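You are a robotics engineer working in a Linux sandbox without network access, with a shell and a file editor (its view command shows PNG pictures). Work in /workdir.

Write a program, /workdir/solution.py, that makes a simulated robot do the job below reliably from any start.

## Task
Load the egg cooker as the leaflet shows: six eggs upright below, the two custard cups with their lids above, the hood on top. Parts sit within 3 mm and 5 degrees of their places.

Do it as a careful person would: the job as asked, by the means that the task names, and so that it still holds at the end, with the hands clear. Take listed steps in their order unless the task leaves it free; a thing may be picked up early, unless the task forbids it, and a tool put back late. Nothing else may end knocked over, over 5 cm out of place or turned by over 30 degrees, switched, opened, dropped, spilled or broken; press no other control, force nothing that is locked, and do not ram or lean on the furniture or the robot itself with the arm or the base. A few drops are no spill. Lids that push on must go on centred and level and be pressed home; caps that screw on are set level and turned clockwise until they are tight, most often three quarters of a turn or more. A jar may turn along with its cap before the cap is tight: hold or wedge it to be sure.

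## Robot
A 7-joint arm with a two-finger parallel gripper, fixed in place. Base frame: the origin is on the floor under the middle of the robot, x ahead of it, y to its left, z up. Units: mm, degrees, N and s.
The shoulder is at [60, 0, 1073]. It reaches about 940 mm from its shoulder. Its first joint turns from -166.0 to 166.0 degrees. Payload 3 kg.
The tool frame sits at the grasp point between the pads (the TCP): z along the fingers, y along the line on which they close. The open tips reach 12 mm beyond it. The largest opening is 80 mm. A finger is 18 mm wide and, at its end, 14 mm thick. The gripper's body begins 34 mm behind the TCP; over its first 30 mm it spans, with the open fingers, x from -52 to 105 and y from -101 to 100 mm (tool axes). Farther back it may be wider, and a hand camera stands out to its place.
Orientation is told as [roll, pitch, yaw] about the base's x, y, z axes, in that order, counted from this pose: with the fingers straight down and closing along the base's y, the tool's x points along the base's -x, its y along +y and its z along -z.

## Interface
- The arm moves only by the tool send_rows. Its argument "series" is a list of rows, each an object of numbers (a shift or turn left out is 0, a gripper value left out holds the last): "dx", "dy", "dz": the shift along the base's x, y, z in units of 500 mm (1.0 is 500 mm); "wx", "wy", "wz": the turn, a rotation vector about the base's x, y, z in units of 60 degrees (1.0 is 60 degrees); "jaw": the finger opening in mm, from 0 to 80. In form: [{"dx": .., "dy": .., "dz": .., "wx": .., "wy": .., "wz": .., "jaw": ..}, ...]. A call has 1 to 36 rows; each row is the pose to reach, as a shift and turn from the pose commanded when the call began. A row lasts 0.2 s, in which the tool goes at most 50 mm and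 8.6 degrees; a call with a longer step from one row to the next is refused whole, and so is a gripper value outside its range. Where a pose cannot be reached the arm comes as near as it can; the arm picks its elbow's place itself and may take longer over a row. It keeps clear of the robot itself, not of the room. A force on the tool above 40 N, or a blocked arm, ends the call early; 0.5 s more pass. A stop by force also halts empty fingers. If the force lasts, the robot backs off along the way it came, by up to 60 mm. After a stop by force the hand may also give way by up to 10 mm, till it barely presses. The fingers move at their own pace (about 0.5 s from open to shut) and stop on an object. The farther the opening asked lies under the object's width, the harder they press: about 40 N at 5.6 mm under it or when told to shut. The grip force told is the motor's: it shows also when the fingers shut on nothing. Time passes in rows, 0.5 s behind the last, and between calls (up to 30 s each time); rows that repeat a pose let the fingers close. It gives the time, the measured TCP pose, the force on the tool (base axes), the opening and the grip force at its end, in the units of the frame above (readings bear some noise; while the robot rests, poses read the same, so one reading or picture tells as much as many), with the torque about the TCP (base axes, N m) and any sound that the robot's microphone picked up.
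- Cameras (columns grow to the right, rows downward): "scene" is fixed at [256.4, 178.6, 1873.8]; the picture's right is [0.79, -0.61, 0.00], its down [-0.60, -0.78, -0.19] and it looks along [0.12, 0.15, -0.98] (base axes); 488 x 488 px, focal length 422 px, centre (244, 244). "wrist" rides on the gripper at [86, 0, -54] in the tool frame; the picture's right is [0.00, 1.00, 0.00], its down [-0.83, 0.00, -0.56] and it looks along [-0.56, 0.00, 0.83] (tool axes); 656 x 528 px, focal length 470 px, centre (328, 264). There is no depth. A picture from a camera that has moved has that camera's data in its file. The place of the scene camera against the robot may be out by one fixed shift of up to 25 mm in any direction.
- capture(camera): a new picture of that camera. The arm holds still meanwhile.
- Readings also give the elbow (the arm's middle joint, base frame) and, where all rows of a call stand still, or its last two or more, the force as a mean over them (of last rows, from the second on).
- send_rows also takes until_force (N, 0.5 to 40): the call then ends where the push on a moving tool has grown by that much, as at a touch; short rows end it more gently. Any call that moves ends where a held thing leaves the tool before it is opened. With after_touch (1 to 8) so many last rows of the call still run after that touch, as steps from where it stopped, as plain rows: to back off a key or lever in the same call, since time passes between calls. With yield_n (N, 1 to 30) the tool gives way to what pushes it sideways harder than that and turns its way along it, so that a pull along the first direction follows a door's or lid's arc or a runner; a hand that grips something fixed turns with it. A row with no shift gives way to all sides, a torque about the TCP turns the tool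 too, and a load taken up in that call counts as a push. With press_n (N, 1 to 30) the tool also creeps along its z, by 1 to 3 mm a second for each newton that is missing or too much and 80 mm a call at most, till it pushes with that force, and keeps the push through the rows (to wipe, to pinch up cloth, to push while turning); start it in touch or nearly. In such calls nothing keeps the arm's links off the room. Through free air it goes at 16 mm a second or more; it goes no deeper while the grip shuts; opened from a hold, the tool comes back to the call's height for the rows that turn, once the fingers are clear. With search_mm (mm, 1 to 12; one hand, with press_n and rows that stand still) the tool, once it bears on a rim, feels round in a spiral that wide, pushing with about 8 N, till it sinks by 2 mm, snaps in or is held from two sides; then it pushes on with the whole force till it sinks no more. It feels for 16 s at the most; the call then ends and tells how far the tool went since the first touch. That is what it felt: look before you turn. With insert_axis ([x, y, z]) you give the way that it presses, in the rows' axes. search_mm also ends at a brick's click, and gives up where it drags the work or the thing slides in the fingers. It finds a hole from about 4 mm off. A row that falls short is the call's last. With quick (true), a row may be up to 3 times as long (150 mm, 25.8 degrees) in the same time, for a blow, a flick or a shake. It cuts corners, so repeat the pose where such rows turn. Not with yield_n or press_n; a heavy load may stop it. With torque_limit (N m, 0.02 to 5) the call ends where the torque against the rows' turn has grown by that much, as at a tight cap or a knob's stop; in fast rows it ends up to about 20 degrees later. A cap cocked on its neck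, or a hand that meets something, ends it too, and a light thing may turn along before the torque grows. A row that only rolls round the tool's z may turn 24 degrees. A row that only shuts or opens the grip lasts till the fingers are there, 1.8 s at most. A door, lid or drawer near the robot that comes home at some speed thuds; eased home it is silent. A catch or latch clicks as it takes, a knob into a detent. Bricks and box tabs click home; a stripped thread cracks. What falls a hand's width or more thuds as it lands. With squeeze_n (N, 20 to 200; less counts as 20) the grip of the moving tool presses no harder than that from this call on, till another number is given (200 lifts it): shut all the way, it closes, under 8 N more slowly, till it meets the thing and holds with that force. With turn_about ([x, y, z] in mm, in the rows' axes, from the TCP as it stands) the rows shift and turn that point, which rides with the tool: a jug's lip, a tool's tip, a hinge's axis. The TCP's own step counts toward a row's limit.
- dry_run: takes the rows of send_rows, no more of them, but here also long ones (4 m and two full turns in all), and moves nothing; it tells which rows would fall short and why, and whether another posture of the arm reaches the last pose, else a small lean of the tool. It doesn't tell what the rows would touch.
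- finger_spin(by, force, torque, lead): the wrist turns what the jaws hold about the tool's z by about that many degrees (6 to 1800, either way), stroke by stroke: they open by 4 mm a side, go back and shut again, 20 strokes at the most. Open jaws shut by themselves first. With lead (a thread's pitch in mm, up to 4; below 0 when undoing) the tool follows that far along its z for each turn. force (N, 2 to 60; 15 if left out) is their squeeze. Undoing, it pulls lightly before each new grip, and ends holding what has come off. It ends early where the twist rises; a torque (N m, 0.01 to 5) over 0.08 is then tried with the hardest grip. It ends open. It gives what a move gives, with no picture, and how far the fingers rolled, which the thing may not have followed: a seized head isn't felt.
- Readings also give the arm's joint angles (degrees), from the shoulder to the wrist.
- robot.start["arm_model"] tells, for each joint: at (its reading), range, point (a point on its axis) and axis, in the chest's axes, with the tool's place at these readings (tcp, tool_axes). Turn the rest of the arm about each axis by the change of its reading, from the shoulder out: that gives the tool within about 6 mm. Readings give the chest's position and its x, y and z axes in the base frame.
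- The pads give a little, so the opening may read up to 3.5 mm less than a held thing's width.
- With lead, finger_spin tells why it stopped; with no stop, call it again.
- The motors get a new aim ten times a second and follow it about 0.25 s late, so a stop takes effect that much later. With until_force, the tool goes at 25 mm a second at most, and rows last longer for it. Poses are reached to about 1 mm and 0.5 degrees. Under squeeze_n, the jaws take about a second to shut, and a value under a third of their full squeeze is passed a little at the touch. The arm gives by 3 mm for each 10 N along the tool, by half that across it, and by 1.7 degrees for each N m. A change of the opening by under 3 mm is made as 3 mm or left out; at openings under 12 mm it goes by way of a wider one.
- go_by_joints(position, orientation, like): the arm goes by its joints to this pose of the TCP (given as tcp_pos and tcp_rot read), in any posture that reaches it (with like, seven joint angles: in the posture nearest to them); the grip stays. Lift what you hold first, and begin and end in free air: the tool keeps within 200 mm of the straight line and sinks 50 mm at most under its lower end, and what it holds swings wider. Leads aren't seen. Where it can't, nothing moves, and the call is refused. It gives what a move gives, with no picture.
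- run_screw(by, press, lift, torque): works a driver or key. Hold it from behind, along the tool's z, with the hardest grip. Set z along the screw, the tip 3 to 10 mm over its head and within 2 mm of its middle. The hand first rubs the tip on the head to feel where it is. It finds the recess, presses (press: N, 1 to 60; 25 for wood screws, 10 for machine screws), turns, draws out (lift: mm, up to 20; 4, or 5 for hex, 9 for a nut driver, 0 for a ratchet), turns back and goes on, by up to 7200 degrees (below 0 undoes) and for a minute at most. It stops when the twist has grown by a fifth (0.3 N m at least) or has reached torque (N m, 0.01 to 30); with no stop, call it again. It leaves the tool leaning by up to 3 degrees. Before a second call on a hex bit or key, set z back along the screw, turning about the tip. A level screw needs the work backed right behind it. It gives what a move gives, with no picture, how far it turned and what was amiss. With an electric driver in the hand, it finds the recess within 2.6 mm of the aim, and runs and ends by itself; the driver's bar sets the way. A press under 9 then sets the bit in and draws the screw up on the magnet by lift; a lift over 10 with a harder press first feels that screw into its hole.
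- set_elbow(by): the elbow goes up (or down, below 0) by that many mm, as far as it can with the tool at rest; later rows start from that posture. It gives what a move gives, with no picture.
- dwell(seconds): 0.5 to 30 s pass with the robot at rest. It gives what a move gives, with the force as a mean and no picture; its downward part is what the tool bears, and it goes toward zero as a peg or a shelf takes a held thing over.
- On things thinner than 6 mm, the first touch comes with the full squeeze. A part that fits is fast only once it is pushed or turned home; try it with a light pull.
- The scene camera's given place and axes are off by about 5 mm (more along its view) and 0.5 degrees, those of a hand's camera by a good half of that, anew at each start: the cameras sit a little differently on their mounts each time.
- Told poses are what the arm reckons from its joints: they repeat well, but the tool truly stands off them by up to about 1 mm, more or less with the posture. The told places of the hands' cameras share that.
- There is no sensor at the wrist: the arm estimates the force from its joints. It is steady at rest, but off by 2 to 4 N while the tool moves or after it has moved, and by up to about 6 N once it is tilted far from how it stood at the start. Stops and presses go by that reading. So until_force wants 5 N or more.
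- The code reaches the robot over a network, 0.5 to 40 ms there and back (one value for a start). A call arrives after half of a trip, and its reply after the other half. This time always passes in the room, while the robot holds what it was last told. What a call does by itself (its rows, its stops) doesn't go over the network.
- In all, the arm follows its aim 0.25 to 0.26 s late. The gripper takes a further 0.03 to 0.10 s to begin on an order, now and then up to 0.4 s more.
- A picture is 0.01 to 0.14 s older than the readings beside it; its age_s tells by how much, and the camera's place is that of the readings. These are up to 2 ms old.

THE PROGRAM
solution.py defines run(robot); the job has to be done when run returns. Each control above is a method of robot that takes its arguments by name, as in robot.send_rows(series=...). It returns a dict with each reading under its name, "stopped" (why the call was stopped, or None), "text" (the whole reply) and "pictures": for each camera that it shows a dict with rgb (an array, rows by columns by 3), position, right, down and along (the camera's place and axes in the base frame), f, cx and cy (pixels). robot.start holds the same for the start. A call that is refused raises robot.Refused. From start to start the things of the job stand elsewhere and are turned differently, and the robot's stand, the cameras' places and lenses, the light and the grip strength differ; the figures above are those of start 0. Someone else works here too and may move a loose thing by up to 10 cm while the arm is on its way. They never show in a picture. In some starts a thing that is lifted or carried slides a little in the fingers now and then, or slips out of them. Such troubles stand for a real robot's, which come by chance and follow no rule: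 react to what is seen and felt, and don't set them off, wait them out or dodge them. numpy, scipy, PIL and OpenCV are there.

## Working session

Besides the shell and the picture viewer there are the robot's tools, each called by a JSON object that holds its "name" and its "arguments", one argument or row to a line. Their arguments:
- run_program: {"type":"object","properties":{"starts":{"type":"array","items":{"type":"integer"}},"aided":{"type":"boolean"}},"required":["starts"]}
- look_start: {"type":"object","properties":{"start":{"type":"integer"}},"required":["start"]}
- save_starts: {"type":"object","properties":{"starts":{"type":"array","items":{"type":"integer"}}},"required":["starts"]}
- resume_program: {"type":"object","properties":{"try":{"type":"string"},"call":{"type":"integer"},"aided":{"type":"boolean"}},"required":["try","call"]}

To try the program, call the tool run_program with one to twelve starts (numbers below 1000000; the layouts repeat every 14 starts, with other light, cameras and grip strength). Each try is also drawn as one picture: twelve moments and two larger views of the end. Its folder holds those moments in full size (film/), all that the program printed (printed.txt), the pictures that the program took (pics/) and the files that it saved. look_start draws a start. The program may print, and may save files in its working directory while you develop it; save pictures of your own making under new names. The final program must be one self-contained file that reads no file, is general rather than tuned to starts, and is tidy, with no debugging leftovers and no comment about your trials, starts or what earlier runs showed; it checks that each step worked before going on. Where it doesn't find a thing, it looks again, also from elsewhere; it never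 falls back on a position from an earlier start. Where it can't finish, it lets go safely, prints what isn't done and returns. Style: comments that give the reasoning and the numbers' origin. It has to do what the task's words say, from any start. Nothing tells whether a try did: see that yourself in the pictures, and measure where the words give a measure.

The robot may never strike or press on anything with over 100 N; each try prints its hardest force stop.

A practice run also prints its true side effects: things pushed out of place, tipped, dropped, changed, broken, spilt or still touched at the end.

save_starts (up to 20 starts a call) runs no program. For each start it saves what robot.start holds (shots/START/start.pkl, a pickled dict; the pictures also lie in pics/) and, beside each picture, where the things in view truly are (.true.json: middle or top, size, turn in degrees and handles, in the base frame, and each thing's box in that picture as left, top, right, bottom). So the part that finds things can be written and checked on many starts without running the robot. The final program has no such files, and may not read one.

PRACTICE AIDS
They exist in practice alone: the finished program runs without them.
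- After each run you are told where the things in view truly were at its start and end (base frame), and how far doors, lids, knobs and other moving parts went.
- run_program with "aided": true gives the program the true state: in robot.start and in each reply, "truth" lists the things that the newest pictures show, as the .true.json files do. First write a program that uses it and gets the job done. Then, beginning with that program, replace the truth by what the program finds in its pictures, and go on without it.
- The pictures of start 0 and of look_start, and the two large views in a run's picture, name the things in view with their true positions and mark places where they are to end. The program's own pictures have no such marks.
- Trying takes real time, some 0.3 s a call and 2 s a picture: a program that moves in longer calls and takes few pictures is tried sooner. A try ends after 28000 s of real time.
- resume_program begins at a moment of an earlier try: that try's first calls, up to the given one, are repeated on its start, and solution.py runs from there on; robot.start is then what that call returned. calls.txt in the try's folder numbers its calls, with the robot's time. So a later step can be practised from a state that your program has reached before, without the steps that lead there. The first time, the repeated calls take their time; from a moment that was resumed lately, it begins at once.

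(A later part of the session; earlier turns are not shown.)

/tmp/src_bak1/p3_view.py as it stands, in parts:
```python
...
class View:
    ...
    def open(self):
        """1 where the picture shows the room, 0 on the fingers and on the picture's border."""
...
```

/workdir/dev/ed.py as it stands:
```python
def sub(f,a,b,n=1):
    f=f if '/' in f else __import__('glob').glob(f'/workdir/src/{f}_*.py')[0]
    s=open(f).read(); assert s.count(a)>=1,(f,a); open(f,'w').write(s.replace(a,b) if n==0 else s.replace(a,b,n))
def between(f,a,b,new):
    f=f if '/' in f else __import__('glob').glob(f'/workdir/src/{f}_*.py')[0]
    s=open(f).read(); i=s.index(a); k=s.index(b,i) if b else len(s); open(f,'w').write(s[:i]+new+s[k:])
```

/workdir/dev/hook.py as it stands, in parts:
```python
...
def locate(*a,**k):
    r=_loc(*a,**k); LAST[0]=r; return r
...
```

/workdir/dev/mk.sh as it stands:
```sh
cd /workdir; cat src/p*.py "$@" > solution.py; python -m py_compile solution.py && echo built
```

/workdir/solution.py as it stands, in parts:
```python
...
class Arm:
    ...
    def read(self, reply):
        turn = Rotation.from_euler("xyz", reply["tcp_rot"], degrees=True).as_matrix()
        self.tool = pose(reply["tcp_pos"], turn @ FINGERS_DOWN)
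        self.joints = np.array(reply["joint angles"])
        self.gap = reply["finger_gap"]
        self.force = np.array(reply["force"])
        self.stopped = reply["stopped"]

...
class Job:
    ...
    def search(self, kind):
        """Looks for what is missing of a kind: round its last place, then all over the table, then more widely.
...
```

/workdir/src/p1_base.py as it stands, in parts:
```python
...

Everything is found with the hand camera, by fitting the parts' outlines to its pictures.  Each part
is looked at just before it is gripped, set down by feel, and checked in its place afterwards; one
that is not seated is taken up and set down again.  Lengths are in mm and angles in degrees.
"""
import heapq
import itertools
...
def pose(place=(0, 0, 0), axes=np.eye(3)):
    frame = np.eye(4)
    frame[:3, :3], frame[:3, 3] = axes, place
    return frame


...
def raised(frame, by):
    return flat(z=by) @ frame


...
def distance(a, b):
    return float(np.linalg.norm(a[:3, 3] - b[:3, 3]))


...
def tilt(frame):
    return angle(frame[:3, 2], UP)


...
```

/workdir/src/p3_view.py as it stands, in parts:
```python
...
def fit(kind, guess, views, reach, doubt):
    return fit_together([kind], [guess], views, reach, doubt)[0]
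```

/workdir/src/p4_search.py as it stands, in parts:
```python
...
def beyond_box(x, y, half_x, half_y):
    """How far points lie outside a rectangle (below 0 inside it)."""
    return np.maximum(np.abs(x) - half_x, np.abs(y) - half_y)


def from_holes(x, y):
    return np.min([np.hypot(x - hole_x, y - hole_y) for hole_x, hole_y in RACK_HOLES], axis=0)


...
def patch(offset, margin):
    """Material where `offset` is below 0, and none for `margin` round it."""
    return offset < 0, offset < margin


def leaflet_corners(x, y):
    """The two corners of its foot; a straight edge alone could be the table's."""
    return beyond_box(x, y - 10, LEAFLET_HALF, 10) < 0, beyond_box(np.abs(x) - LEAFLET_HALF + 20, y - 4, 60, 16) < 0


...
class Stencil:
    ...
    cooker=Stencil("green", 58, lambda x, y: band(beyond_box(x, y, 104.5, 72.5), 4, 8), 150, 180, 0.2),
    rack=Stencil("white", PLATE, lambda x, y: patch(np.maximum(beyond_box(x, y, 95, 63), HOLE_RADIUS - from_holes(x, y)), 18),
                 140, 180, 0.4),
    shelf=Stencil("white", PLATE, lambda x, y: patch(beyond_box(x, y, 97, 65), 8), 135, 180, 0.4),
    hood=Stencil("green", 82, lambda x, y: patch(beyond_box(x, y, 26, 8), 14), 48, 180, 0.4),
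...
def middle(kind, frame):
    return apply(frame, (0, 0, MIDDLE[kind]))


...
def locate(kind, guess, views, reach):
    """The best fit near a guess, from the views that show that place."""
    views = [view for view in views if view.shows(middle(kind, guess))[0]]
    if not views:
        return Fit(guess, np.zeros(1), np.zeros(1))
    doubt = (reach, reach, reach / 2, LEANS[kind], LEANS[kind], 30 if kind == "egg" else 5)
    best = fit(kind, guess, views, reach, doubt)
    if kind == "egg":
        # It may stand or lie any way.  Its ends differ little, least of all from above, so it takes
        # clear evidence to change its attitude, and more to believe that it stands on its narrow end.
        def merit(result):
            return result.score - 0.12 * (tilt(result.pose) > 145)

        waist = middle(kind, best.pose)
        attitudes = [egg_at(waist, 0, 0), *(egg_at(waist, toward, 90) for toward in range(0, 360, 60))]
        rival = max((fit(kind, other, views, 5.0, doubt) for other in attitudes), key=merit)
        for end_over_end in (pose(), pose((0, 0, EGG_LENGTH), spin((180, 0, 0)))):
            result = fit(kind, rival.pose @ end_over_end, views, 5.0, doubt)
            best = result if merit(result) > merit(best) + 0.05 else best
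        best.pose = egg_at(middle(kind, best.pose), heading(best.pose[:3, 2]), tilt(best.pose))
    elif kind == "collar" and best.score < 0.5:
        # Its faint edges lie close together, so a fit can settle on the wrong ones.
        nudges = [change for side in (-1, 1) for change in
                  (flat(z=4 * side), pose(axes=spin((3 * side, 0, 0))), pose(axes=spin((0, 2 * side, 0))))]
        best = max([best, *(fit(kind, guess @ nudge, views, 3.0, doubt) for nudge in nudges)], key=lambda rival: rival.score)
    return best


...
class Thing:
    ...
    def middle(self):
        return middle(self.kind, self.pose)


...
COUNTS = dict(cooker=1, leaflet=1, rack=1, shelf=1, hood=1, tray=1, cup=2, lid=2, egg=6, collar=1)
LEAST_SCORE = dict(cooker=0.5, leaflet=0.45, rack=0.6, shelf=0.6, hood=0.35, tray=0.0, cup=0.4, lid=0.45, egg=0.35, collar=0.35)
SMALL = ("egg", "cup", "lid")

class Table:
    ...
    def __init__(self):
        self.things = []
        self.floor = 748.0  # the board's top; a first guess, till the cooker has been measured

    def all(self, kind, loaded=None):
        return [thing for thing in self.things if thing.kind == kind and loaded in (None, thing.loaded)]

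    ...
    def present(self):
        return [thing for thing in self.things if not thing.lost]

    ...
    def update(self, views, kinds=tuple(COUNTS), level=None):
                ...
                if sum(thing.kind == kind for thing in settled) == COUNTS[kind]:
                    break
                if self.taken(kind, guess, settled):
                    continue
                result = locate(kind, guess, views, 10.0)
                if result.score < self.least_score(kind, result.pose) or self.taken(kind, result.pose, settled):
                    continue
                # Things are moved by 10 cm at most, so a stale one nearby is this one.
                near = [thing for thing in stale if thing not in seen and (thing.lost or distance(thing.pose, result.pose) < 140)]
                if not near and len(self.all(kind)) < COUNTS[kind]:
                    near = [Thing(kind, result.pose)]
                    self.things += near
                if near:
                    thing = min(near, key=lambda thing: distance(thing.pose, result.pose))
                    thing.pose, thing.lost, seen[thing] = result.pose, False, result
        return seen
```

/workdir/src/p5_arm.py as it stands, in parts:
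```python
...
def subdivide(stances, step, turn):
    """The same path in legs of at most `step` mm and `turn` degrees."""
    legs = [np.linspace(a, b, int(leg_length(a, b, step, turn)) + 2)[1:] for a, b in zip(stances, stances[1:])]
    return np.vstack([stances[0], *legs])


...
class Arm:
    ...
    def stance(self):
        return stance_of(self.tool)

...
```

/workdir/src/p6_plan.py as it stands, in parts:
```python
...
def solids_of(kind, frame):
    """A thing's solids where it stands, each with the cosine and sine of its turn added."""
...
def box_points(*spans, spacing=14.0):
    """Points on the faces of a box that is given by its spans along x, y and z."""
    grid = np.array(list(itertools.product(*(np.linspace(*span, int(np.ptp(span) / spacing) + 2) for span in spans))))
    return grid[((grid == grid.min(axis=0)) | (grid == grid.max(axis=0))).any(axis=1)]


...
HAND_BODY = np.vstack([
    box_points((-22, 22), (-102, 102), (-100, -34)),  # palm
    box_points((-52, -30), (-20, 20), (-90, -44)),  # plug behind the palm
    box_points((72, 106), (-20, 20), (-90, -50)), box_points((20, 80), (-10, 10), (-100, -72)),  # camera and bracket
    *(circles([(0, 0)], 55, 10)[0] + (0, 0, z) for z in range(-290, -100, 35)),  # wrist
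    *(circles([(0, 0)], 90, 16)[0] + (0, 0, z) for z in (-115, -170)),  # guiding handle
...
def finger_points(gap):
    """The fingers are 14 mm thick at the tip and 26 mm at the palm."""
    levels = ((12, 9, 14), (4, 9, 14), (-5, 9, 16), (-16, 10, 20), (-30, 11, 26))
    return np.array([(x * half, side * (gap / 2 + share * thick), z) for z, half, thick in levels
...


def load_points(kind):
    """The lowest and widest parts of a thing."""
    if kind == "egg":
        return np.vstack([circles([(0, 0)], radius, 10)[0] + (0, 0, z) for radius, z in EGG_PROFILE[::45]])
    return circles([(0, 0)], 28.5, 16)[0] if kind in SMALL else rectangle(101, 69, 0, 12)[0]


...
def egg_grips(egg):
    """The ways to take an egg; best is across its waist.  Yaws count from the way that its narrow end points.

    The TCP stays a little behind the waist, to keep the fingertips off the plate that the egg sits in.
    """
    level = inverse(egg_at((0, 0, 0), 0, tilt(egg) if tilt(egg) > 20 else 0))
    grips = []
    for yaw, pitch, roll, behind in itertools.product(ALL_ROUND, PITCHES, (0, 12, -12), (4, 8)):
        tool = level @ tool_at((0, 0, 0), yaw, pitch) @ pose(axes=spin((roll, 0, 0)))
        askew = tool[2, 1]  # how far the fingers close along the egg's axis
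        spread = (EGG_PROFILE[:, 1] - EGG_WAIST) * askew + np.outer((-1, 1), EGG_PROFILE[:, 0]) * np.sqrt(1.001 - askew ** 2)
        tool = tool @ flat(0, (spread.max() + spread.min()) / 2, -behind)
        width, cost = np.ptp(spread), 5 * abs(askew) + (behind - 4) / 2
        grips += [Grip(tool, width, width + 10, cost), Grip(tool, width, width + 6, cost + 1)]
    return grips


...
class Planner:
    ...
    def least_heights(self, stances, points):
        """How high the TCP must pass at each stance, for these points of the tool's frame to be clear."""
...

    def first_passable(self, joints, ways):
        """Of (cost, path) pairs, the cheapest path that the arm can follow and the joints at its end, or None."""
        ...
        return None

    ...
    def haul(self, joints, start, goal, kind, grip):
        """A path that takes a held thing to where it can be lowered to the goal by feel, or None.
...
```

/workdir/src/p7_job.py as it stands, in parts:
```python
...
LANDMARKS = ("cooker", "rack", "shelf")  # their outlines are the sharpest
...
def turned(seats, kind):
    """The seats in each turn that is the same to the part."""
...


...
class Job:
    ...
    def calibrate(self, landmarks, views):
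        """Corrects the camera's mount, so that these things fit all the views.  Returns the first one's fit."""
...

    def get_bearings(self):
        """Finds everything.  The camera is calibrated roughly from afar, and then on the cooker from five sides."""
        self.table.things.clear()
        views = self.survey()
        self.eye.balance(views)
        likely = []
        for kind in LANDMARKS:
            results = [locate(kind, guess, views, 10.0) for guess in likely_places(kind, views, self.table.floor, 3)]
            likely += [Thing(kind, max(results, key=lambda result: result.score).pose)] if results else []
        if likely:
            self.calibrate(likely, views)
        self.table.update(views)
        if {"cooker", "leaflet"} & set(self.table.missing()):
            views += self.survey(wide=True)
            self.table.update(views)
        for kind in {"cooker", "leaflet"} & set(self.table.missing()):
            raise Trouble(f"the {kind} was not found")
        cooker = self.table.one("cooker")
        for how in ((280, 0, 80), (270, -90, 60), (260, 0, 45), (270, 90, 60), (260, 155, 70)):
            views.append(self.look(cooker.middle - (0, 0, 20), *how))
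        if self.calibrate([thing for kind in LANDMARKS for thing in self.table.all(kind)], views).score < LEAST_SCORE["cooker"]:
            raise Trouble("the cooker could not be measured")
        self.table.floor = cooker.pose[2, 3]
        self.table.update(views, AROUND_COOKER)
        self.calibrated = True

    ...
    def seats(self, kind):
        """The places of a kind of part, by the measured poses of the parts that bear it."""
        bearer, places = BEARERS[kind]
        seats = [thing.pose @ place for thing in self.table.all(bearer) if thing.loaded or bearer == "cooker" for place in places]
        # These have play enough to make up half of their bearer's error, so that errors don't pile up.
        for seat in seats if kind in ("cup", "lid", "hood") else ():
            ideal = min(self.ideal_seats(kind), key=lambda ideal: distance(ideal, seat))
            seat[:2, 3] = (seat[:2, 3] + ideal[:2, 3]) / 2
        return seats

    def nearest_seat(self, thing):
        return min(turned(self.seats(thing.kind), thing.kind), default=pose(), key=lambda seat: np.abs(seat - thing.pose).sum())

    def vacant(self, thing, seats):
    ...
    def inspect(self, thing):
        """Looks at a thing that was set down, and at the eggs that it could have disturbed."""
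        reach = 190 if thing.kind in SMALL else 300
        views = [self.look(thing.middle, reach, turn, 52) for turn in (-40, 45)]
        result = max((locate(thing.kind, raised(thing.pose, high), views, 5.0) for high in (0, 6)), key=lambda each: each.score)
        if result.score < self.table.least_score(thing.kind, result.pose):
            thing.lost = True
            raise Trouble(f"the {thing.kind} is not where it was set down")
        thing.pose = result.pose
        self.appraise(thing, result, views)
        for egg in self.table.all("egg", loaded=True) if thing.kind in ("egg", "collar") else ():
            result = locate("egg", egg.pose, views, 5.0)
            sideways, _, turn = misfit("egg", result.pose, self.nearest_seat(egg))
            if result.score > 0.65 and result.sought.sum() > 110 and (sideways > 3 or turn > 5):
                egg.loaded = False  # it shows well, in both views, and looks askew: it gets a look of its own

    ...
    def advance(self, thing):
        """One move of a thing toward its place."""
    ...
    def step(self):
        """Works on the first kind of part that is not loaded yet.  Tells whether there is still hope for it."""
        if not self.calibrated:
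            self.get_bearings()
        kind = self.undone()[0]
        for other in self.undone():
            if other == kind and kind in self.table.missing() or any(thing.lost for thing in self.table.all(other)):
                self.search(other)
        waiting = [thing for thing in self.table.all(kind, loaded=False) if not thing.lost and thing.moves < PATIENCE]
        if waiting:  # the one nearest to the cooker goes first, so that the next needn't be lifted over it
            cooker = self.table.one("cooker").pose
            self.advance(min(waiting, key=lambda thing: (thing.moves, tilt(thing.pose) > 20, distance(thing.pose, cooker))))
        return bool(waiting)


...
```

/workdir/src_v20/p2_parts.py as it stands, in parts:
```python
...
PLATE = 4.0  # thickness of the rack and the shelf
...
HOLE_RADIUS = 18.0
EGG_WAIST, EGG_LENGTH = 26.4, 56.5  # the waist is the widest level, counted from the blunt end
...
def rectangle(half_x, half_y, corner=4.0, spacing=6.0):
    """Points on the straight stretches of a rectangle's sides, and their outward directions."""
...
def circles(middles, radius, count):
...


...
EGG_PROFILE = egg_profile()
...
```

```bash
cd /workdir && cp -r src src_v24 && sh dev/mk.sh && python - <<'E'
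import ast,re,collections
s=open('solution.py').read(); t=ast.parse(s)
names=set()
for n in ast.walk(t):
    if isinstance(n,(ast.FunctionDef,ast.ClassDef)): names.add(n.name)
    elif isinstance(n,ast.Name) and isinstance(n.ctx,ast.Store): names.add(n.id)
    elif isinstance(n,ast.Attribute) and isinstance(n.ctx,ast.Store): names.add(n.attr)
    elif isinstance(n,ast.alias): names.add(n.asname or n.name)
    elif isinstance(n,ast.arg): names.add(n.arg)
c=collections.Counter(re.findall(r'\w+',s))
print([n for n in names if c[n]<2])
L=s.splitlines(); print(len(L),[(i+1,len(l)) for i,l in enumerate(L) if len(l)>124])
print([l for l in L if re.search(r'truth|trial|\btries\b|earlier|debug|open\(|TODO',l)])
E
sed -n '/^class Planner/,/^# The job/p' solution.py | sed -n '1,12p;38,125p'
```

```text
built
['run']
1732 [(588, 126), (683, 125), (702, 128), (775, 130), (1126, 125), (1199, 126), (1243, 125), (1457, 128), (1514, 130), (1522, 128), (1636, 128)]
['    """A step went wrong; the caller looks again and tries anew."""', "        # After several tries, the margin for the camera's error is given up."]
class Planner:
    """Plans among the things as they are known now, leaving out those that are to be moved."""

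    MARGIN = 15.0  # by which the hand passes things on its way
    MAP = np.arange(-1400, 1400, 4.0)  # the cells of the terrain, along x and along y

    def __init__(self, kinematics, table, *left_out):
        self.kinematics, self.table = kinematics, table
        self.solids = np.vstack([(0, 0, table.floor, 2000, 2000, 0, 0, 1, 0)]
                                + [solids_of(thing.kind, thing.pose) for thing in table.present() if thing not in left_out])
        self.costs = {}

        if pinch > 1:
            return np.inf
        return 4 * pinch ** 2 + lean_cost(tool) + (twist / 130) ** 4 + max(1 - slack / 40, 0) ** 2 * 3

    @cached_property
    def terrain(self):
        """For each cell, the least height that is the margin away from every solid."""
        heights = np.full((len(self.MAP),) * 2, self.table.floor + self.MARGIN)
        for solid in self.solids[1:]:
            rounding = solid[6] + self.MARGIN
            size = np.hypot(*solid[3:5]) + solid[5] + rounding
            along_x, along_y = (slice(*np.searchsorted(self.MAP, (at - size, at + size))) for at in solid[:2])
            cells = np.dstack(np.meshgrid(self.MAP[along_x], self.MAP[along_y], indexing="ij"))
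            room = rounding ** 2 - beside(cells.reshape(-1, 2), solid[None]).reshape(cells.shape[:2]) ** 2
            heights[along_x, along_y] = np.maximum(heights[along_x, along_y], (solid[2] + np.sqrt(np.abs(room))) * (room > 0))
        return heights

    def least_heights(self, stances, points):
        """How high the TCP must pass at each stance, for these points of the tool's frame to be clear."""
        placed = np.array([apply(pose_of(stance), points) for stance in stances])
        cells = np.round((placed[..., :2] - self.MAP[0]) / (self.MAP[1] - self.MAP[0])).astype(int)
        return stances[:, 2] + (self.terrain[cells[..., 0], cells[..., 1]] - placed[..., 2]).max(axis=1)

    def first_passable(self, joints, ways):
        """Of (cost, path) pairs, the cheapest path that the arm can follow and the joints at its end, or None."""
        for _, path in sorted(ways, key=lambda way: way[0])[:6]:
            reached = self.kinematics.follow(joints, path)
            if reached is not None and clearance(self.kinematics.forearm(reached), self.solids).min() > 75:
                return path, reached
        return None

    def route(self, joints, start, goal, gap, load=np.zeros((0, 3))):
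        """A path up, across and down, and the joints at its end, or None.

        `load` are points of what is held, in the tool's frame.  They pass 10 mm higher than the
        margin asks, as the thing may slide or swivel in the fingers.
        """
        points = np.vstack([HAND_BODY, finger_points(gap), load + (0, 0, 10)])
        start, end = self.stance(start), self.stance(goal)
        inward = np.r_[unit(self.kinematics.shoulder[:2] - (start + end)[:2] / 2), np.zeros(4)]
        lowest, ways = max(start[2], end[2]), []
        for detour in (0, 100, 200):  # toward the robot, round the leaflet
            across = np.array([start, *([(start + end) / 2 + detour * inward] if detour else []), end])
            across[:, 2] = max(lowest, self.least_heights(subdivide(across, 12.0, 5.0), points).max())
            ways.append((across[0, 2] + detour, [start, *across, end]))
            if across[0, 2] < lowest + 150:
                break
        return self.first_passable(joints, ways)

    def low_route(self, joints, start, goal, gap, load):
        """Like `route`, but round things and close over them, so that a frail load can't fall far.

        It keeps among the things, which is away from the table's edge.
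        """
        points = np.vstack([HAND_BODY, finger_points(gap), load + (0, 0, 4)])
        start, end = self.stance(start), self.stance(goal)
        among = cv2.convexHull(np.float32([thing.middle[:2] for thing in self.table.things]))
        asides = np.pad(circles([(0, 0)], 80, 8)[0], ((0, 0), (0, 3)))
        turning_points = [[[], *([point] for point in stance + asides if cv2.pointPolygonTest(among, point[:2], True) > -25)]
                          for stance in (start, end)]
        ways = []
        for out, back in itertools.product(*turning_points):
            across = subdivide([start, *out, *back, end], 12.0, 5.0)
            across[:, 2] = maximum_filter1d(self.least_heights(across, points), 3)
            across[-1, 2] = max(across[-1, 2], end[2])
            # With the TCP up to 60 mm over the board, the load is about 30 mm over it, which does an egg no harm.
            path = subdivide([start, *across], 14.0, 5.0)
            ways.append((np.sum(1 + np.sqrt(np.maximum(path[:, 2] - self.table.floor - 60, 0))), path))
        return self.first_passable(joints, ways)

    def haul(self, joints, start, goal, kind, grip):
        """A path that takes a held thing to where it can be lowered to the goal by feel, or None.

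        What may break, spill or roll is kept low; so is the rest, where the arm can't reach higher.
        """
        for route in (self.low_route, self.route) if kind in SMALL else (self.route, self.low_route):
            way = route(joints, start, raised(goal, APPROACH[kind]), grip.width, grip.load(kind))
            if way and self.kinematics.follow(way[1], [way[0][-1], self.stance(goal)]) is not None:
                return list(way[0])
        return None

    def best_seat(self, joints, start, kind, grip, seats):
        """The handiest seat that the gripped thing can be taken to, or None."""
        costs = [self.cost(seat @ grip.tool, grip.gap) for seat in seats]
        for index in np.argsort(costs)[:4]:
            if costs[index] < np.inf and self.haul(joints, start, seats[index] @ grip.tool, kind, grip):
                return seats[index]
        return None
```

```bash
cd /workdir/dev && cat > e30.py <<'E'
from ed import *
sub('p6','''    return circles([(0, 0)], 28.5, 16)[0] if kind in SMALL else rectangle(101, 69, 0, 12)[0]''',
'''    return circles([(0, 0)], 28.5, 16)[0] if kind in SMALL else box_points((-101, 101), (-69, 69), (0, 0))''')
sub('p6','''            heights[along_x, along_y] = np.maximum(heights[along_x, along_y], (solid[2] + np.sqrt(np.abs(room))) * (room > 0))
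''','''            window = heights[along_x, along_y]
            window[room > 0] = np.maximum(window[room > 0], solid[2] + np.sqrt(room[room > 0]))
''')
sub('p6','''        self.solids = np.vstack([(0, 0, table.floor, 2000, 2000, 0, 0, 1, 0)]
                                + [solids_of(thing.kind, thing.pose) for thing in table.present() if thing not in left_out])
''','''        things = [solids_of(thing.kind, thing.pose) for thing in table.present() if thing not in left_out]
        self.solids = np.vstack([(0, 0, table.floor, 2000, 2000, 0, 0, 1, 0), *things])  # the table top comes first
''')
between('p6','    def low_route(','    def haul(','''    def turning_points(self, stance):
        """Places 80 mm off, which is clear of a neighbour.  They keep among the things, away from the table's edge."""
        among = cv2.convexHull(np.float32([thing.middle[:2] for thing in self.table.things]))
        around = stance + np.pad(circles([(0, 0)], 80, 8)[0], ((0, 0), (0, 3)))
        return [point for point in around if cv2.pointPolygonTest(among, point[:2], True) > -25]

    def low_route(self, joints, start, goal, gap, load):
        """Like `route`, but round things and close over them, so that a frail load can't fall far.

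        Height costs from 60 mm of the TCP over the board, where an egg hangs at about 30; its shell
        stands no fall of 40.
        """
        points = np.vstack([HAND_BODY, finger_points(gap), load + (0, 0, 4)])
        start, end = self.stance(start), self.stance(goal)
        outs, backs = ([[], *([point] for point in self.turning_points(stance))] for stance in (start, end))
        ways = []
        for out, back in itertools.product(outs, backs):
            across = subdivide([start, *out, *back, end], 12.0, 5.0)
            across[:, 2] = maximum_filter1d(self.least_heights(across, points), 3)
            across[-1, 2] = max(across[-1, 2], end[2])
            path = subdivide([start, *across], 14.0, 5.0)
            ways.append((np.sum(1 + np.sqrt(np.maximum(path[:, 2] - self.table.floor - 60, 0))), path))
        return self.first_passable(joints, ways)

''')
sub('p7',"# After several tries, the margin","# Once a thing has been moved five times, the margin")
sub('p7','''            self.advance(min(waiting, key=lambda thing: (thing.moves, tilt(thing.pose) > 20, distance(thing.pose, cooker))))
''','''            waiting.sort(key=lambda thing: (thing.moves, tilt(thing.pose) > 20, distance(thing.pose, cooker)))
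            self.advance(waiting[0])
''')
sub('p7','''        result = max((locate(thing.kind, raised(thing.pose, high), views, 5.0) for high in (0, 6)), key=lambda each: each.score)
''','''        guesses = thing.pose, raised(thing.pose, 6)  # seated, or caught on a rim
        result = max((locate(thing.kind, guess, views, 5.0) for guess in guesses), key=lambda each: each.score)
''')
sub('p7','''        if self.calibrate([thing for kind in LANDMARKS for thing in self.table.all(kind)], views).score < LEAST_SCORE["cooker"]:
''','''        landmarks = [thing for kind in LANDMARKS for thing in self.table.all(kind)]
        if self.calibrate(landmarks, views).score < LEAST_SCORE["cooker"]:
''')
sub('p7','''        seats = [thing.pose @ place for thing in self.table.all(bearer) if thing.loaded or bearer == "cooker" for place in places]
''','''        bearers = [thing for thing in self.table.all(bearer) if thing.loaded or bearer == "cooker"]
        seats = [thing.pose @ place for thing in bearers for place in places]
''')
sub('p7','''        return min(turned(self.seats(thing.kind), thing.kind), default=pose(), key=lambda seat: np.abs(seat - thing.pose).sum())
''','''        seats = turned(self.seats(thing.kind), thing.kind)
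        return min(seats, default=pose(), key=lambda seat: np.abs(seat - thing.pose).sum())
''')
sub('p6','''        spread = (EGG_PROFILE[:, 1] - EGG_WAIST) * askew + np.outer((-1, 1), EGG_PROFILE[:, 0]) * np.sqrt(1.001 - askew ** 2)
''','''        radii, heights = EGG_PROFILE.T
        spread = (heights - EGG_WAIST) * askew + np.outer((-1, 1), radii) * np.sqrt(1.001 - askew ** 2)
''')
sub('p4','''LEAST_SCORE = dict(cooker=0.5, leaflet=0.45, rack=0.6, shelf=0.6, hood=0.35, tray=0.0, cup=0.4, lid=0.45, egg=0.35, collar=0.35)''',
'''LEAST_SCORE = dict(cooker=0.5, leaflet=0.45, rack=0.6, shelf=0.6, hood=0.35, tray=0.0, cup=0.4, lid=0.45, egg=0.35,
                   collar=0.35)''')
sub('p4','''                near = [thing for thing in stale if thing not in seen and (thing.lost or distance(thing.pose, result.pose) < 140)]
''','''                near = [thing for thing in stale
                        if thing not in seen and (thing.lost or distance(thing.pose, result.pose) < 140)]
''')
sub('p4','''    rack=Stencil("white", PLATE, lambda x, y: patch(np.maximum(beyond_box(x, y, 95, 63), HOLE_RADIUS - from_holes(x, y)), 18),
                 140, 180, 0.4),
''','''    rack=Stencil("white", PLATE, rack_plate, 140, 180, 0.4),
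''')
sub('p4','''def leaflet_corners(''','''def rack_plate(x, y):
    return patch(np.maximum(beyond_box(x, y, 95, 63), HOLE_RADIUS - from_holes(x, y)), 18)


def leaflet_corners(''')
sub('p4','''        best = max([best, *(fit(kind, guess @ nudge, views, 3.0, doubt) for nudge in nudges)], key=lambda rival: rival.score)
''','''        rivals = [fit(kind, guess @ nudge, views, 3.0, doubt) for nudge in nudges]
        best = max([best, *rivals], key=lambda rival: rival.score)
''')
sub('p4',"# the board's top; a first guess, till the cooker has been measured","# the work board's top, as at any table; it is measured along with the cooker")
sub('p1','''Everything is found with the hand camera, by fitting the parts' outlines to its pictures.  Each part
is looked at just before it is gripped, set down by feel, and checked in its place afterwards; one
that is not seated is taken up and set down again.  Lengths are in mm and angles in degrees.
''','''Everything is found with the hand camera, by fitting the parts' outlines to its pictures.  Each part
is looked at just before it is gripped, carried clear of the others, set down by feel, and checked in
its place afterwards.  One that is not seated is taken up and set down again, and one that was moved
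or has slipped is searched for.  Lengths are in mm and angles in degrees.
''')
E
python e30.py; cd ..; sh dev/mk.sh; cd dev; export OMP_NUM_THREADS=1 OPENBLAS_NUM_THREADS=1; time V=-v timeout 570 python stress.py - 399 487 337 301 302 303 304 305 306 307 308 309 310 311 312 313 314 315 316 317 318 319 320 321 322 323
```

```text
built
399 (72, -635) 17 {'room for lid': 1, 'the cooker is loaded': 1} 17s
487 (-28, -585) 16 {'room for cup': 1, 'the cooker is loaded': 1} 19s
337 (122, -535) 15 {'the arm fell short of its aim': 1, 'the cooker is loaded': 1} 12s
ok 26 of 26
real	2m59.287s
user	5m47.708s
sys	0m4.353s
```

```bash
cd /workdir/dev && python - <<'E'
from ed import *
sub('p4',"# the work board's top, as at any table; it is measured along with the cooker","# the board's top: a usual table's height, till it is measured with the cooker")
E
cd .. && sh dev/mk.sh && md5sum solution.py && grep -c "" solution.py && grep -n "pickle\|truth\|open(" solution.py
```

```text
built
034cda6e37bd2dfc7015831ed8e47cbe  solution.py
1749
```

{"name": "run_program", "arguments": {
  "starts": [1000,1001,1002,1003,1004,1005,1006,1007,1008,1009]
}}

```text
start 1000: the program ran to its end; ended at 805 s after 350 calls; force stops 0; side effects: none; picture: runs/025_start1000/film.png
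truly, at the start (base frame, mm): egg rack middle [168.0, 515.0, 769.0], turned -45.0 degrees; egg middle [548.0, 84.0, 781.0], turned -45.0 degrees; egg middle [479.0, 110.0, 776.0], turned 178.0 degrees; egg middle [592.0, 40.0, 781.0], turned -45.0 degrees; egg middle [636.0, 84.0, 781.0], turned -45.0 degrees; egg middle [636.0, -4.0, 781.0], turned -45.0 degrees; egg middle [721.0, -57.0, 762.0], turned -166.0 degrees; steam collar middle [288.0, 635.0, 779.0], turned -45.0 degrees; cup shelf middle [380.0, 281.0, 766.0], turned -45.0 degrees; custard cup middle [391.0, 518.0, 768.0], turned -45.0 degrees; cup lid middle [264.0, 400.0, 761.0], turned -27.0 degrees; custard cup middle [619.0, 274.0, 768.0], turned 129.0 degrees; cup lid middle [552.0, 210.0, 761.0], turned -51.0 degrees; steam hood middle [798.0, 193.0, 793.0], turned 9.0 degrees
truly, at the end (base frame, mm): egg rack middle [495.0, 395.0, 815.0], turned -45.0 degrees; egg middle [429.0, 417.0, 814.0], turned 19.0 degrees; egg middle [517.0, 329.0, 814.0], turned -17.0 degrees; egg middle [473.0, 461.0, 814.0], turned 2.0 degrees; steam collar middle [494.0, 395.0, 831.0], turned -45.0 degrees; cup shelf middle [494.0, 395.0, 869.0], turned -45.0 degrees; custard cup middle [458.0, 431.0, 875.0], turned 105.0 degrees; cup lid middle [531.0, 357.0, 902.0], turned -87.0 degrees; custard cup middle [531.0, 358.0, 875.0], turned 114.0 degrees; cup lid middle [458.0, 431.0, 902.0], turned -22.0 degrees; steam hood middle [495.0, 394.0, 900.0], turned 135.0 degrees; egg cooker middle [491.0, 392.0, 778.0], turned -45.0 degrees; black work board middle [451.0, 352.0, 752.0], turned -45.0 degrees
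the cooker is loaded

start 1001: the program ran to its end; ended at 871 s after 379 calls; force stops 0; side effects: none; picture: runs/025_start1001/film.png
truly, at the start (base frame, mm): egg rack middle [133.0, 479.0, 769.0], turned -45.0 degrees; egg middle [652.0, 189.0, 776.0], turned -12.0 degrees; egg middle [669.0, -116.0, 762.0], turned 55.0 degrees; egg middle [556.0, 5.0, 781.0], turned -45.0 degrees; egg middle [600.0, 49.0, 781.0], turned -45.0 degrees; egg middle [600.0, -39.0, 781.0], turned -45.0 degrees; egg middle [644.0, 5.0, 781.0], turned -45.0 degrees; steam collar middle [238.0, 660.0, 779.0], turned 5.0 degrees; cup shelf middle [345.0, 246.0, 766.0], turned -45.0 degrees; custard cup middle [402.0, 525.0, 768.0], turned 156.0 degrees; cup lid middle [295.0, 432.0, 761.0], turned -147.0 degrees; custard cup middle [545.0, 197.0, 768.0], turned 49.0 degrees; cup lid middle [426.0, 106.0, 761.0], turned 26.0 degrees; steam hood middle [780.0, 138.0, 792.0], turned -138.0 degrees; egg cooker middle [455.0, 356.0, 778.0], turned -45.0 degrees; black work board middle [416.0, 317.0, 752.0], turned -45.0 degrees
truly, at the end (base frame, mm): egg rack middle [459.0, 360.0, 815.0], turned -45.0 degrees; egg middle [481.0, 294.0, 814.0], turned -87.0 degrees; steam collar middle [458.0, 360.0, 831.0], turned -45.0 degrees; cup shelf middle [458.0, 360.0, 869.0], turned -45.0 degrees; custard cup middle [421.0, 396.0, 875.0], turned -55.0 degrees; cup lid middle [422.0, 396.0, 902.0], turned -29.0 degrees; custard cup middle [495.0, 323.0, 875.0], turned 50.0 degrees; cup lid middle [495.0, 323.0, 902.0], turned 26.0 degrees; steam hood middle [459.0, 360.0, 900.0], turned -45.0 degrees; egg cooker middle [455.0, 356.0, 778.0], turned -45.0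 degrees; black work board middle [416.0, 317.0, 752.0], turned -45.0 degrees
the cooker is loaded

start 1002: the program ran to its end; ended at 920 s after 401 calls; force stops 0; side effects: none; picture: runs/025_start1002/film.png
truly, at the start (base frame, mm): egg rack middle [133.0, 621.0, 769.0], turned -45.0 degrees; egg middle [513.0, 190.0, 782.0], turned -45.0 degrees; egg middle [650.0, 4.0, 762.0], turned 36.0 degrees; egg middle [556.0, 146.0, 782.0], turned -45.0 degrees; egg middle [724.0, 96.0, 762.0], turned -139.0 degrees; egg middle [600.0, 103.0, 782.0], turned -45.0 degrees; egg middle [529.0, 304.0, 776.0], turned -162.0 degrees; steam collar middle [219.0, 813.0, 779.0], turned 116.0 degrees; cup shelf middle [345.0, 387.0, 766.0], turned -45.0 degrees; custard cup middle [368.0, 638.0, 768.0], turned 102.0 degrees; cup lid middle [286.0, 540.0, 761.0], turned 45.0 degrees; custard cup middle [582.0, 398.0, 768.0], turned -45.0 degrees; cup lid middle [474.0, 251.0, 761.0], turned 28.0 degrees; steam hood middle [763.0, 325.0, 793.0], turned -88.0 degrees; black work board middle [416.0, 458.0, 752.0], turned -45.0 degrees; egg cooker middle [455.0, 498.0, 778.0], turned -45.0 degrees
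truly, at the end (base frame, mm): egg rack middle [459.0, 501.0, 815.0], turned -45.0 degrees; egg middle [438.0, 479.0, 814.0], turned 22.0 degrees; egg middle [481.0, 435.0, 813.0], turned -150.0 degrees; steam collar middle [459.0, 502.0, 831.0], turned 135.0 degrees; cup shelf middle [459.0, 501.0, 869.0], turned -45.0 degrees; custard cup middle [496.0, 463.0, 875.0], turned -124.0 degrees; cup lid middle [496.0, 463.0, 902.0], turned 90.0 degrees; custard cup middle [422.0, 538.0, 875.0], turned -60.0 degrees; cup lid middle [422.0, 538.0, 902.0], turned 29.0 degrees; steam hood middle [458.0, 501.0, 900.0], turned -45.0 degrees; egg cooker middle [455.0, 498.0, 778.0], turned -45.0 degrees; black work board middle [416.0, 458.0, 752.0], turned -45.0 degrees
the rack was moved
the cooker is loaded

start 1003: the program ran to its end; ended at 1009 s after 464 calls; force stops 0; side effects: none; picture: runs/025_start1003/film.png
truly, at the start (base frame, mm): egg rack middle [137.0, 665.0, 769.0], turned -42.0 degrees; egg middle [548.0, 226.0, 782.0], turned -45.0 degrees; egg middle [592.0, 269.0, 782.0], turned -45.0 degrees; egg middle [664.0, 375.0, 776.0], turned -45.0 degrees; egg middle [569.0, 372.0, 776.0], turned -99.0 degrees; egg middle [636.0, 138.0, 782.0], turned -45.0 degrees; egg middle [749.0, 94.0, 762.0], turned 27.0 degrees; steam collar middle [248.0, 838.0, 779.0], turned 155.0 degrees; cup shelf middle [380.0, 423.0, 766.0], turned -45.0 degrees; custard cup middle [400.0, 716.0, 768.0], turned -7.0 degrees; cup lid middle [232.0, 501.0, 761.0], turned 158.0 degrees; custard cup middle [647.0, 450.0, 768.0], turned 134.0 degrees; cup lid middle [467.0, 247.0, 761.0], turned -135.0 degrees; steam hood middle [834.0, 321.0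, 792.0], turned -176.0 degrees
truly, at the end (base frame, mm): egg rack middle [494.0, 537.0, 815.0], turned -45.0 degrees; egg middle [515.0, 471.0, 813.0], turned -30.0 degrees; egg middle [472.0, 515.0, 813.0], turned 180.0 degrees; egg middle [428.0, 559.0, 814.0], turned 77.0 degrees; steam collar middle [494.0, 536.0, 831.0], turned 135.0 degrees; cup shelf middle [494.0, 536.0, 869.0], turned -45.0 degrees; custard cup middle [531.0, 499.0, 875.0], turned -82.0 degrees; cup lid middle [531.0, 499.0, 902.0], turned 128.0 degrees; custard cup middle [457.0, 573.0, 875.0], turned 74.0 degrees; cup lid middle [457.0, 573.0, 902.0], turned -120.0 degrees; steam hood middle [494.0, 536.0, 900.0], turned -45.0 degrees
the fingers missed the egg
the cooker is loaded

start 1004: the program ran to its end; ended at 802 s after 351 calls; force stops 0; side effects: none; picture: runs/025_start1004/film.png
truly, at the start (base frame, mm): egg rack middle [98.0, 656.0, 769.0], turned -45.0 degrees; egg middle [378.0, 298.0, 776.0], turned 65.0 degrees; egg middle [510.0, 381.0, 776.0], turned 134.0 degrees; egg middle [660.0, 231.0, 776.0], turned -57.0 degrees; egg middle [565.0, 226.0, 781.0], turned -45.0 degrees; egg middle [622.0, 49.0, 762.0], turned -155.0 degrees; egg middle [609.0, 182.0, 781.0], turned -45.0 degrees; steam collar middle [196.0, 805.0, 779.0], turned -55.0 degrees; cup shelf middle [310.0, 423.0, 766.0], turned -45.0 degrees; custard cup middle [311.0, 643.0, 768.0], turned 131.0 degrees; cup lid middle [243.0, 597.0, 761.0], turned 160.0 degrees; custard cup middle [569.0, 433.0, 768.0], turned -135.0 degrees; cup lid middle [451.0, 338.0, 761.0], turned -45.0 degrees; steam hood middle [714.0, 346.0, 793.0], turned -67.0 degrees
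truly, at the end (base frame, mm): egg rack middle [423.0, 535.0, 815.0], turned -45.0 degrees; egg middle [401.0, 513.0, 814.0], turned 49.0 degrees; egg middle [444.0, 470.0, 814.0], turned -12.0 degrees; steam collar middle [422.0, 537.0, 831.0], turned -45.0 degrees; cup shelf middle [423.0, 536.0, 869.0], turned -45.0 degrees; custard cup middle [459.0, 499.0, 875.0], turned -109.0 degrees; cup lid middle [459.0, 499.0, 902.0], turned -139.0 degrees; custard cup middle [386.0, 573.0, 875.0], turned -150.0 degrees; cup lid middle [386.0, 573.0, 902.0], turned -2.0 degrees; steam hood middle [423.0, 537.0, 900.0], turned -45.0 degrees; egg cooker middle [420.0, 533.0, 778.0], turned -45.0 degrees; black work board middle [380.0, 494.0, 752.0], turned -45.0 degrees
the cooker is loaded

start 1005: the program ran to its end; ended at 781 s after 342 calls; force stops 0; side effects: none; picture: runs/025_start1005/film.png
truly, at the start (base frame, mm): egg rack middle [133.0, 550.0, 769.0], turned -45.0 degrees; egg middle [513.0, 119.0, 782.0], turned -45.0 degrees; egg middle [556.0, 163.0, 782.0], turned -45.0 degrees; egg middle [556.0, 76.0, 782.0], turned -45.0 degrees; egg middle [685.0, -55.0, 761.0], turned -95.0 degrees; egg middle [600.0, 32.0, 782.0], turned -45.0 degrees; egg middle [528.0, 223.0, 776.0], turned -59.0 degrees; steam collar middle [253.0, 670.0, 779.0], turned -45.0 degrees; cup shelf middle [345.0, 317.0, 766.0], turned -45.0 degrees; custard cup middle [356.0, 554.0, 768.0], turned -45.0 degrees; cup lid middle [260.0, 458.0, 761.0], turned -45.0 degrees; custard cup middle [625.0, 284.0, 768.0], turned 66.0 degrees; cup lid middle [402.0, 165.0, 761.0], turned 62.0 degrees; steam hood middle [753.0, 156.0, 793.0], turned 28.0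 degrees
truly, at the end (base frame, mm): egg rack middle [459.0, 430.0, 815.0], turned -45.0 degrees; egg middle [481.0, 364.0, 814.0], turned 55.0 degrees; steam collar middle [459.0, 431.0, 831.0], turned -45.0 degrees; cup shelf middle [459.0, 431.0, 869.0], turned -45.0 degrees; custard cup middle [495.0, 394.0, 875.0], turned 60.0 degrees; cup lid middle [495.0, 393.0, 902.0], turned -89.0 degrees; custard cup middle [422.0, 467.0, 875.0], turned 81.0 degrees; cup lid middle [421.0, 467.0, 902.0], turned 92.0 degrees; steam hood middle [458.0, 430.0, 900.0], turned 135.0 degrees; egg cooker middle [455.0, 427.0, 778.0], turned -45.0 degrees; black work board middle [416.0, 387.0, 752.0], turned -45.0 degrees
the cooker is loaded

start 1006: the program ran to its end; ended at 1051 s after 455 calls; force stops 0; side effects: none; picture: runs/025_start1006/film.png
truly, at the start (base frame, mm): egg rack middle [133.0, 621.0, 769.0], turned -45.0 degrees; egg middle [513.0, 190.0, 781.0], turned -45.0 degrees; egg middle [699.0, 39.0, 761.0], turned 4.0 degrees; egg middle [683.0, 355.0, 776.0], turned 157.0 degrees; egg middle [600.0, 190.0, 781.0], turned -45.0 degrees; egg middle [728.0, 79.0, 762.0], turned 49.0 degrees; egg middle [644.0, 146.0, 781.0], turned -45.0 degrees; steam collar middle [256.0, 802.0, 779.0], turned -165.0 degrees; cup shelf middle [345.0, 387.0, 766.0], turned -45.0 degrees; custard cup middle [332.0, 596.0, 768.0], turned -110.0 degrees; cup lid middle [262.0, 548.0, 761.0], turned 45.0 degrees; custard cup middle [619.0, 429.0, 768.0], turned 103.0 degrees; cup lid middle [486.0, 290.0, 761.0], turned 149.0 degrees; steam hood middle [757.0, 215.0, 793.0], turned 124.0 degrees
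truly, at the end (base frame, mm): egg rack middle [458.0, 502.0, 815.0], turned -45.0 degrees; steam collar middle [458.0, 501.0, 831.0], turned 135.0 degrees; cup shelf middle [459.0, 501.0, 869.0], turned -45.0 degrees; custard cup middle [422.0, 538.0, 875.0], turned 27.0 degrees; cup lid middle [495.0, 465.0, 902.0], turned 15.0 degrees; custard cup middle [495.0, 465.0, 875.0], turned 58.0 degrees; cup lid middle [422.0, 537.0, 902.0], turned 164.0 degrees; steam hood middle [459.0, 501.0, 900.0], turned 135.0 degrees; egg cooker middle [455.0, 498.0, 778.0], turned -45.0 degrees; black work board middle [416.0, 458.0, 752.0], turned -45.0 degrees
the arm was stopped: stopped in row 7: the held thing left the tool; the commanded pose is now the measured one
the cooker is loaded

start 1007: the program ran to its end; ended at 754 s after 325 calls; force stops 0; side effects: none; picture: runs/025_start1007/film.png
truly, at the start (base frame, mm): egg rack middle [129.0, 757.0, 769.0], turned -41.0 degrees; egg middle [725.0, 155.0, 776.0], turned -104.0 degrees; egg middle [495.0, 303.0, 776.0], turned -173.0 degrees; egg middle [605.0, 419.0, 776.0], turned -44.0 degrees; egg middle [671.0, 261.0, 782.0], turned -45.0 degrees; egg middle [689.0, 344.0, 776.0], turned 91.0 degrees; egg middle [770.0, 250.0, 776.0], turned 126.0 degrees; steam collar middle [324.0, 812.0, 779.0], turned -45.0 degrees; cup shelf middle [402.0, 449.0, 766.0], turned 140.0 degrees; custard cup middle [426.0, 695.0, 768.0], turned -45.0 degrees; cup lid middle [346.0, 630.0, 761.0], turned -50.0 degrees; custard cup middle [653.0, 469.0, 768.0], turned -45.0 degrees; cup lid middle [557.0, 373.0, 761.0], turned -45.0 degrees; steam hood middle [832.0, 430.0, 793.0], turned -123.0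 degrees
truly, at the end (base frame, mm): egg rack middle [529.0, 572.0, 815.0], turned -45.0 degrees; egg middle [507.0, 550.0, 813.0], turned -90.0 degrees; egg middle [551.0, 506.0, 815.0], turned 136.0 degrees; egg middle [464.0, 594.0, 814.0], turned -95.0 degrees; steam collar middle [529.0, 572.0, 831.0], turned -45.0 degrees; cup shelf middle [530.0, 572.0, 869.0], turned 135.0 degrees; custard cup middle [566.0, 535.0, 875.0], turned 76.0 degrees; cup lid middle [566.0, 535.0, 902.0], turned 10.0 degrees; custard cup middle [493.0, 609.0, 875.0], turned -75.0 degrees; cup lid middle [493.0, 608.0, 902.0], turned -15.0 degrees; steam hood middle [530.0, 571.0, 900.0], turned -45.0 degrees
the cooker is loaded

start 1008: the program ran to its end; ended at 950 s after 414 calls; force stops 0; side effects: none; picture: runs/025_start1008/film.png
truly, at the start (base frame, mm): egg rack middle [53.0, 583.0, 769.0], turned 142.0 degrees; egg middle [390.0, 185.0, 776.0], turned 98.0 degrees; egg middle [521.0, 199.0, 782.0], turned -45.0 degrees; egg middle [745.0, 99.0, 762.0], turned -3.0 degrees; egg middle [608.0, 375.0, 776.0], turned 108.0 degrees; egg middle [570.0, 6.0, 776.0], turned 46.0 degrees; egg middle [609.0, 111.0, 782.0], turned -45.0 degrees; steam collar middle [233.0, 784.0, 778.0], turned 175.0 degrees; cup shelf middle [310.0, 352.0, 766.0], turned -45.0 degrees; custard cup middle [320.0, 589.0, 768.0], turned -45.0 degrees; cup lid middle [153.0, 403.0, 760.0], turned -122.0 degrees; custard cup middle [510.0, 323.0, 768.0], turned -24.0 degrees; cup lid middle [453.0, 242.0, 761.0], turned 51.0 degrees; steam hood middle [742.0, 288.0, 793.0], turned 29.0 degrees; egg cooker middle [420.0, 462.0, 778.0], turned -45.0 degrees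; black work board middle [380.0, 423.0, 752.0], turned -45.0 degrees
truly, at the end (base frame, mm): egg rack middle [423.0, 466.0, 815.0], turned 135.0 degrees; egg middle [445.0, 400.0, 814.0], turned -10.0 degrees; steam collar middle [423.0, 466.0, 831.0], turned 135.0 degrees; cup shelf middle [423.0, 465.0, 869.0], turned -45.0 degrees; custard cup middle [460.0, 429.0, 875.0], turned 60.0 degrees; cup lid middle [386.0, 502.0, 902.0], turned -63.0 degrees; custard cup middle [386.0, 502.0, 875.0], turned -68.0 degrees; cup lid middle [459.0, 428.0, 902.0], turned 66.0 degrees; steam hood middle [423.0, 465.0, 900.0], turned 135.0 degrees; egg cooker middle [420.0, 462.0, 778.0], turned -45.0 degrees; black work board middle [380.0, 423.0, 752.0], turned -45.0 degrees
the egg was moved
the cooker is loaded

start 1009: the program ran to its end; ended at 801 s after 351 calls; force stops 0; side effects: none; picture: runs/025_start1009/film.png
truly, at the start (base frame, mm): egg rack middle [98.0, 515.0, 769.0], turned -45.0 degrees; egg middle [477.0, 84.0, 782.0], turned -45.0 degrees; egg middle [494.0, 202.0, 776.0], turned -71.0 degrees; egg middle [752.0, 20.0, 762.0], turned 31.0 degrees; egg middle [633.0, 94.0, 776.0], turned -163.0 degrees; egg middle [565.0, -4.0, 782.0], turned -45.0 degrees; egg middle [600.0, 166.0, 776.0], turned 42.0 degrees; steam collar middle [231.0, 684.0, 779.0], turned -131.0 degrees; cup shelf middle [310.0, 281.0, 766.0], turned -45.0 degrees; custard cup middle [264.0, 508.0, 768.0], turned -68.0 degrees; cup lid middle [174.0, 378.0, 761.0], turned 10.0 degrees; custard cup middle [547.0, 292.0, 768.0], turned -45.0 degrees; cup lid middle [402.0, 121.0, 761.0], turned -34.0 degrees; steam hood middle [743.0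, 251.0, 793.0], turned -114.0 degrees; black work board middle [380.0, 352.0, 752.0], turned -45.0 degrees
truly, at the end (base frame, mm): egg rack middle [423.0, 395.0, 815.0], turned -45.0 degrees; egg middle [445.0, 329.0, 814.0], turned -35.0 degrees; steam collar middle [423.0, 395.0, 831.0], turned -45.0 degrees; cup shelf middle [423.0, 395.0, 869.0], turned -45.0 degrees; custard cup middle [460.0, 359.0, 875.0], turned 22.0 degrees; cup lid middle [459.0, 359.0, 902.0], turned -35.0 degrees; custard cup middle [387.0, 432.0, 875.0], turned -75.0 degrees; cup lid middle [386.0, 431.0, 902.0], turned -18.0 degrees; steam hood middle [424.0, 395.0, 900.0], turned -45.0 degrees; egg cooker middle [420.0, 392.0, 778.0], turned -45.0 degrees; black work board middle [380.0, 352.0, 752.0], turned -45.0 degrees
the cooker is loaded
```

```bash
cd /workdir && md5sum solution.py && wc -l solution.py && ls runs | tail -15 && ls runs/025_start1000 runs/025_start1000/pics | head -100
```

```text
034cda6e37bd2dfc7015831ed8e47cbe  solution.py
1749 solution.py
024_start231
024_start232
024_start233
024_start237
024_start242
025_start1000
025_start1001
025_start1002
025_start1003
025_start1004
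025_start1005
025_start1006
025_start1007
025_start1008
025_start1009
runs/025_start1000:
calls.txt
film
film.png
pics
printed.txt
solution.py

runs/025_start1000/pics:
000_scene.json
000_scene.png
000_wrist.json
000_wrist.png
003_wrist.json
003_wrist.png
006_wrist.json
006_wrist.png
008_wrist.json
008_wrist.png
010_wrist.json
010_wrist.png
012_wrist.json
012_wrist.png
015_wrist.json
015_wrist.png
017_wrist.json
017_wrist.png
019_wrist.json
019_wrist.png
021_wrist.json
021_wrist.png
024_wrist.json
024_wrist.png
026_wrist.json
026_wrist.png
029_wrist.json
029_wrist.png
031_wrist.json
031_wrist.png
034_wrist.json
034_wrist.png
036_wrist.json
036_wrist.png
039_wrist.json
039_wrist.png
042_wrist.json
042_wrist.png
044_wrist.json
044_wrist.png
047_wrist.json
047_wrist.png
063_wrist.json
063_wrist.png
065_wrist.json
065_wrist.png
068_wrist.json
068_wrist.png
070_wrist.json
070_wrist.png
074_wrist.json
074_wrist.png
089_wrist.json
089_wrist.png
092_wrist.json
092_wrist.png
094_wrist.json
094_wrist.png
096_wrist.json
096_wrist.png
099_wrist.json
099_wrist.png
113_wrist.json
113_wrist.png
115_wrist.json
115_wrist.png
118_wrist.json
118_wrist.png
120_wrist.json
120_wrist.png
122_wrist.json
122_wrist.png
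136_wrist.json
136_wrist.png
139_wrist.json
139_wrist.png
141_wrist.json
141_wrist.png
143_wrist.json
143_wrist.png
147_wrist.json
147_wrist.png
163_wrist.json
163_wrist.png
165_wrist.json
165_wrist.png
167_wrist.json
167_wrist.png
169_wrist.json
169_wrist.png
172_wrist.json
```

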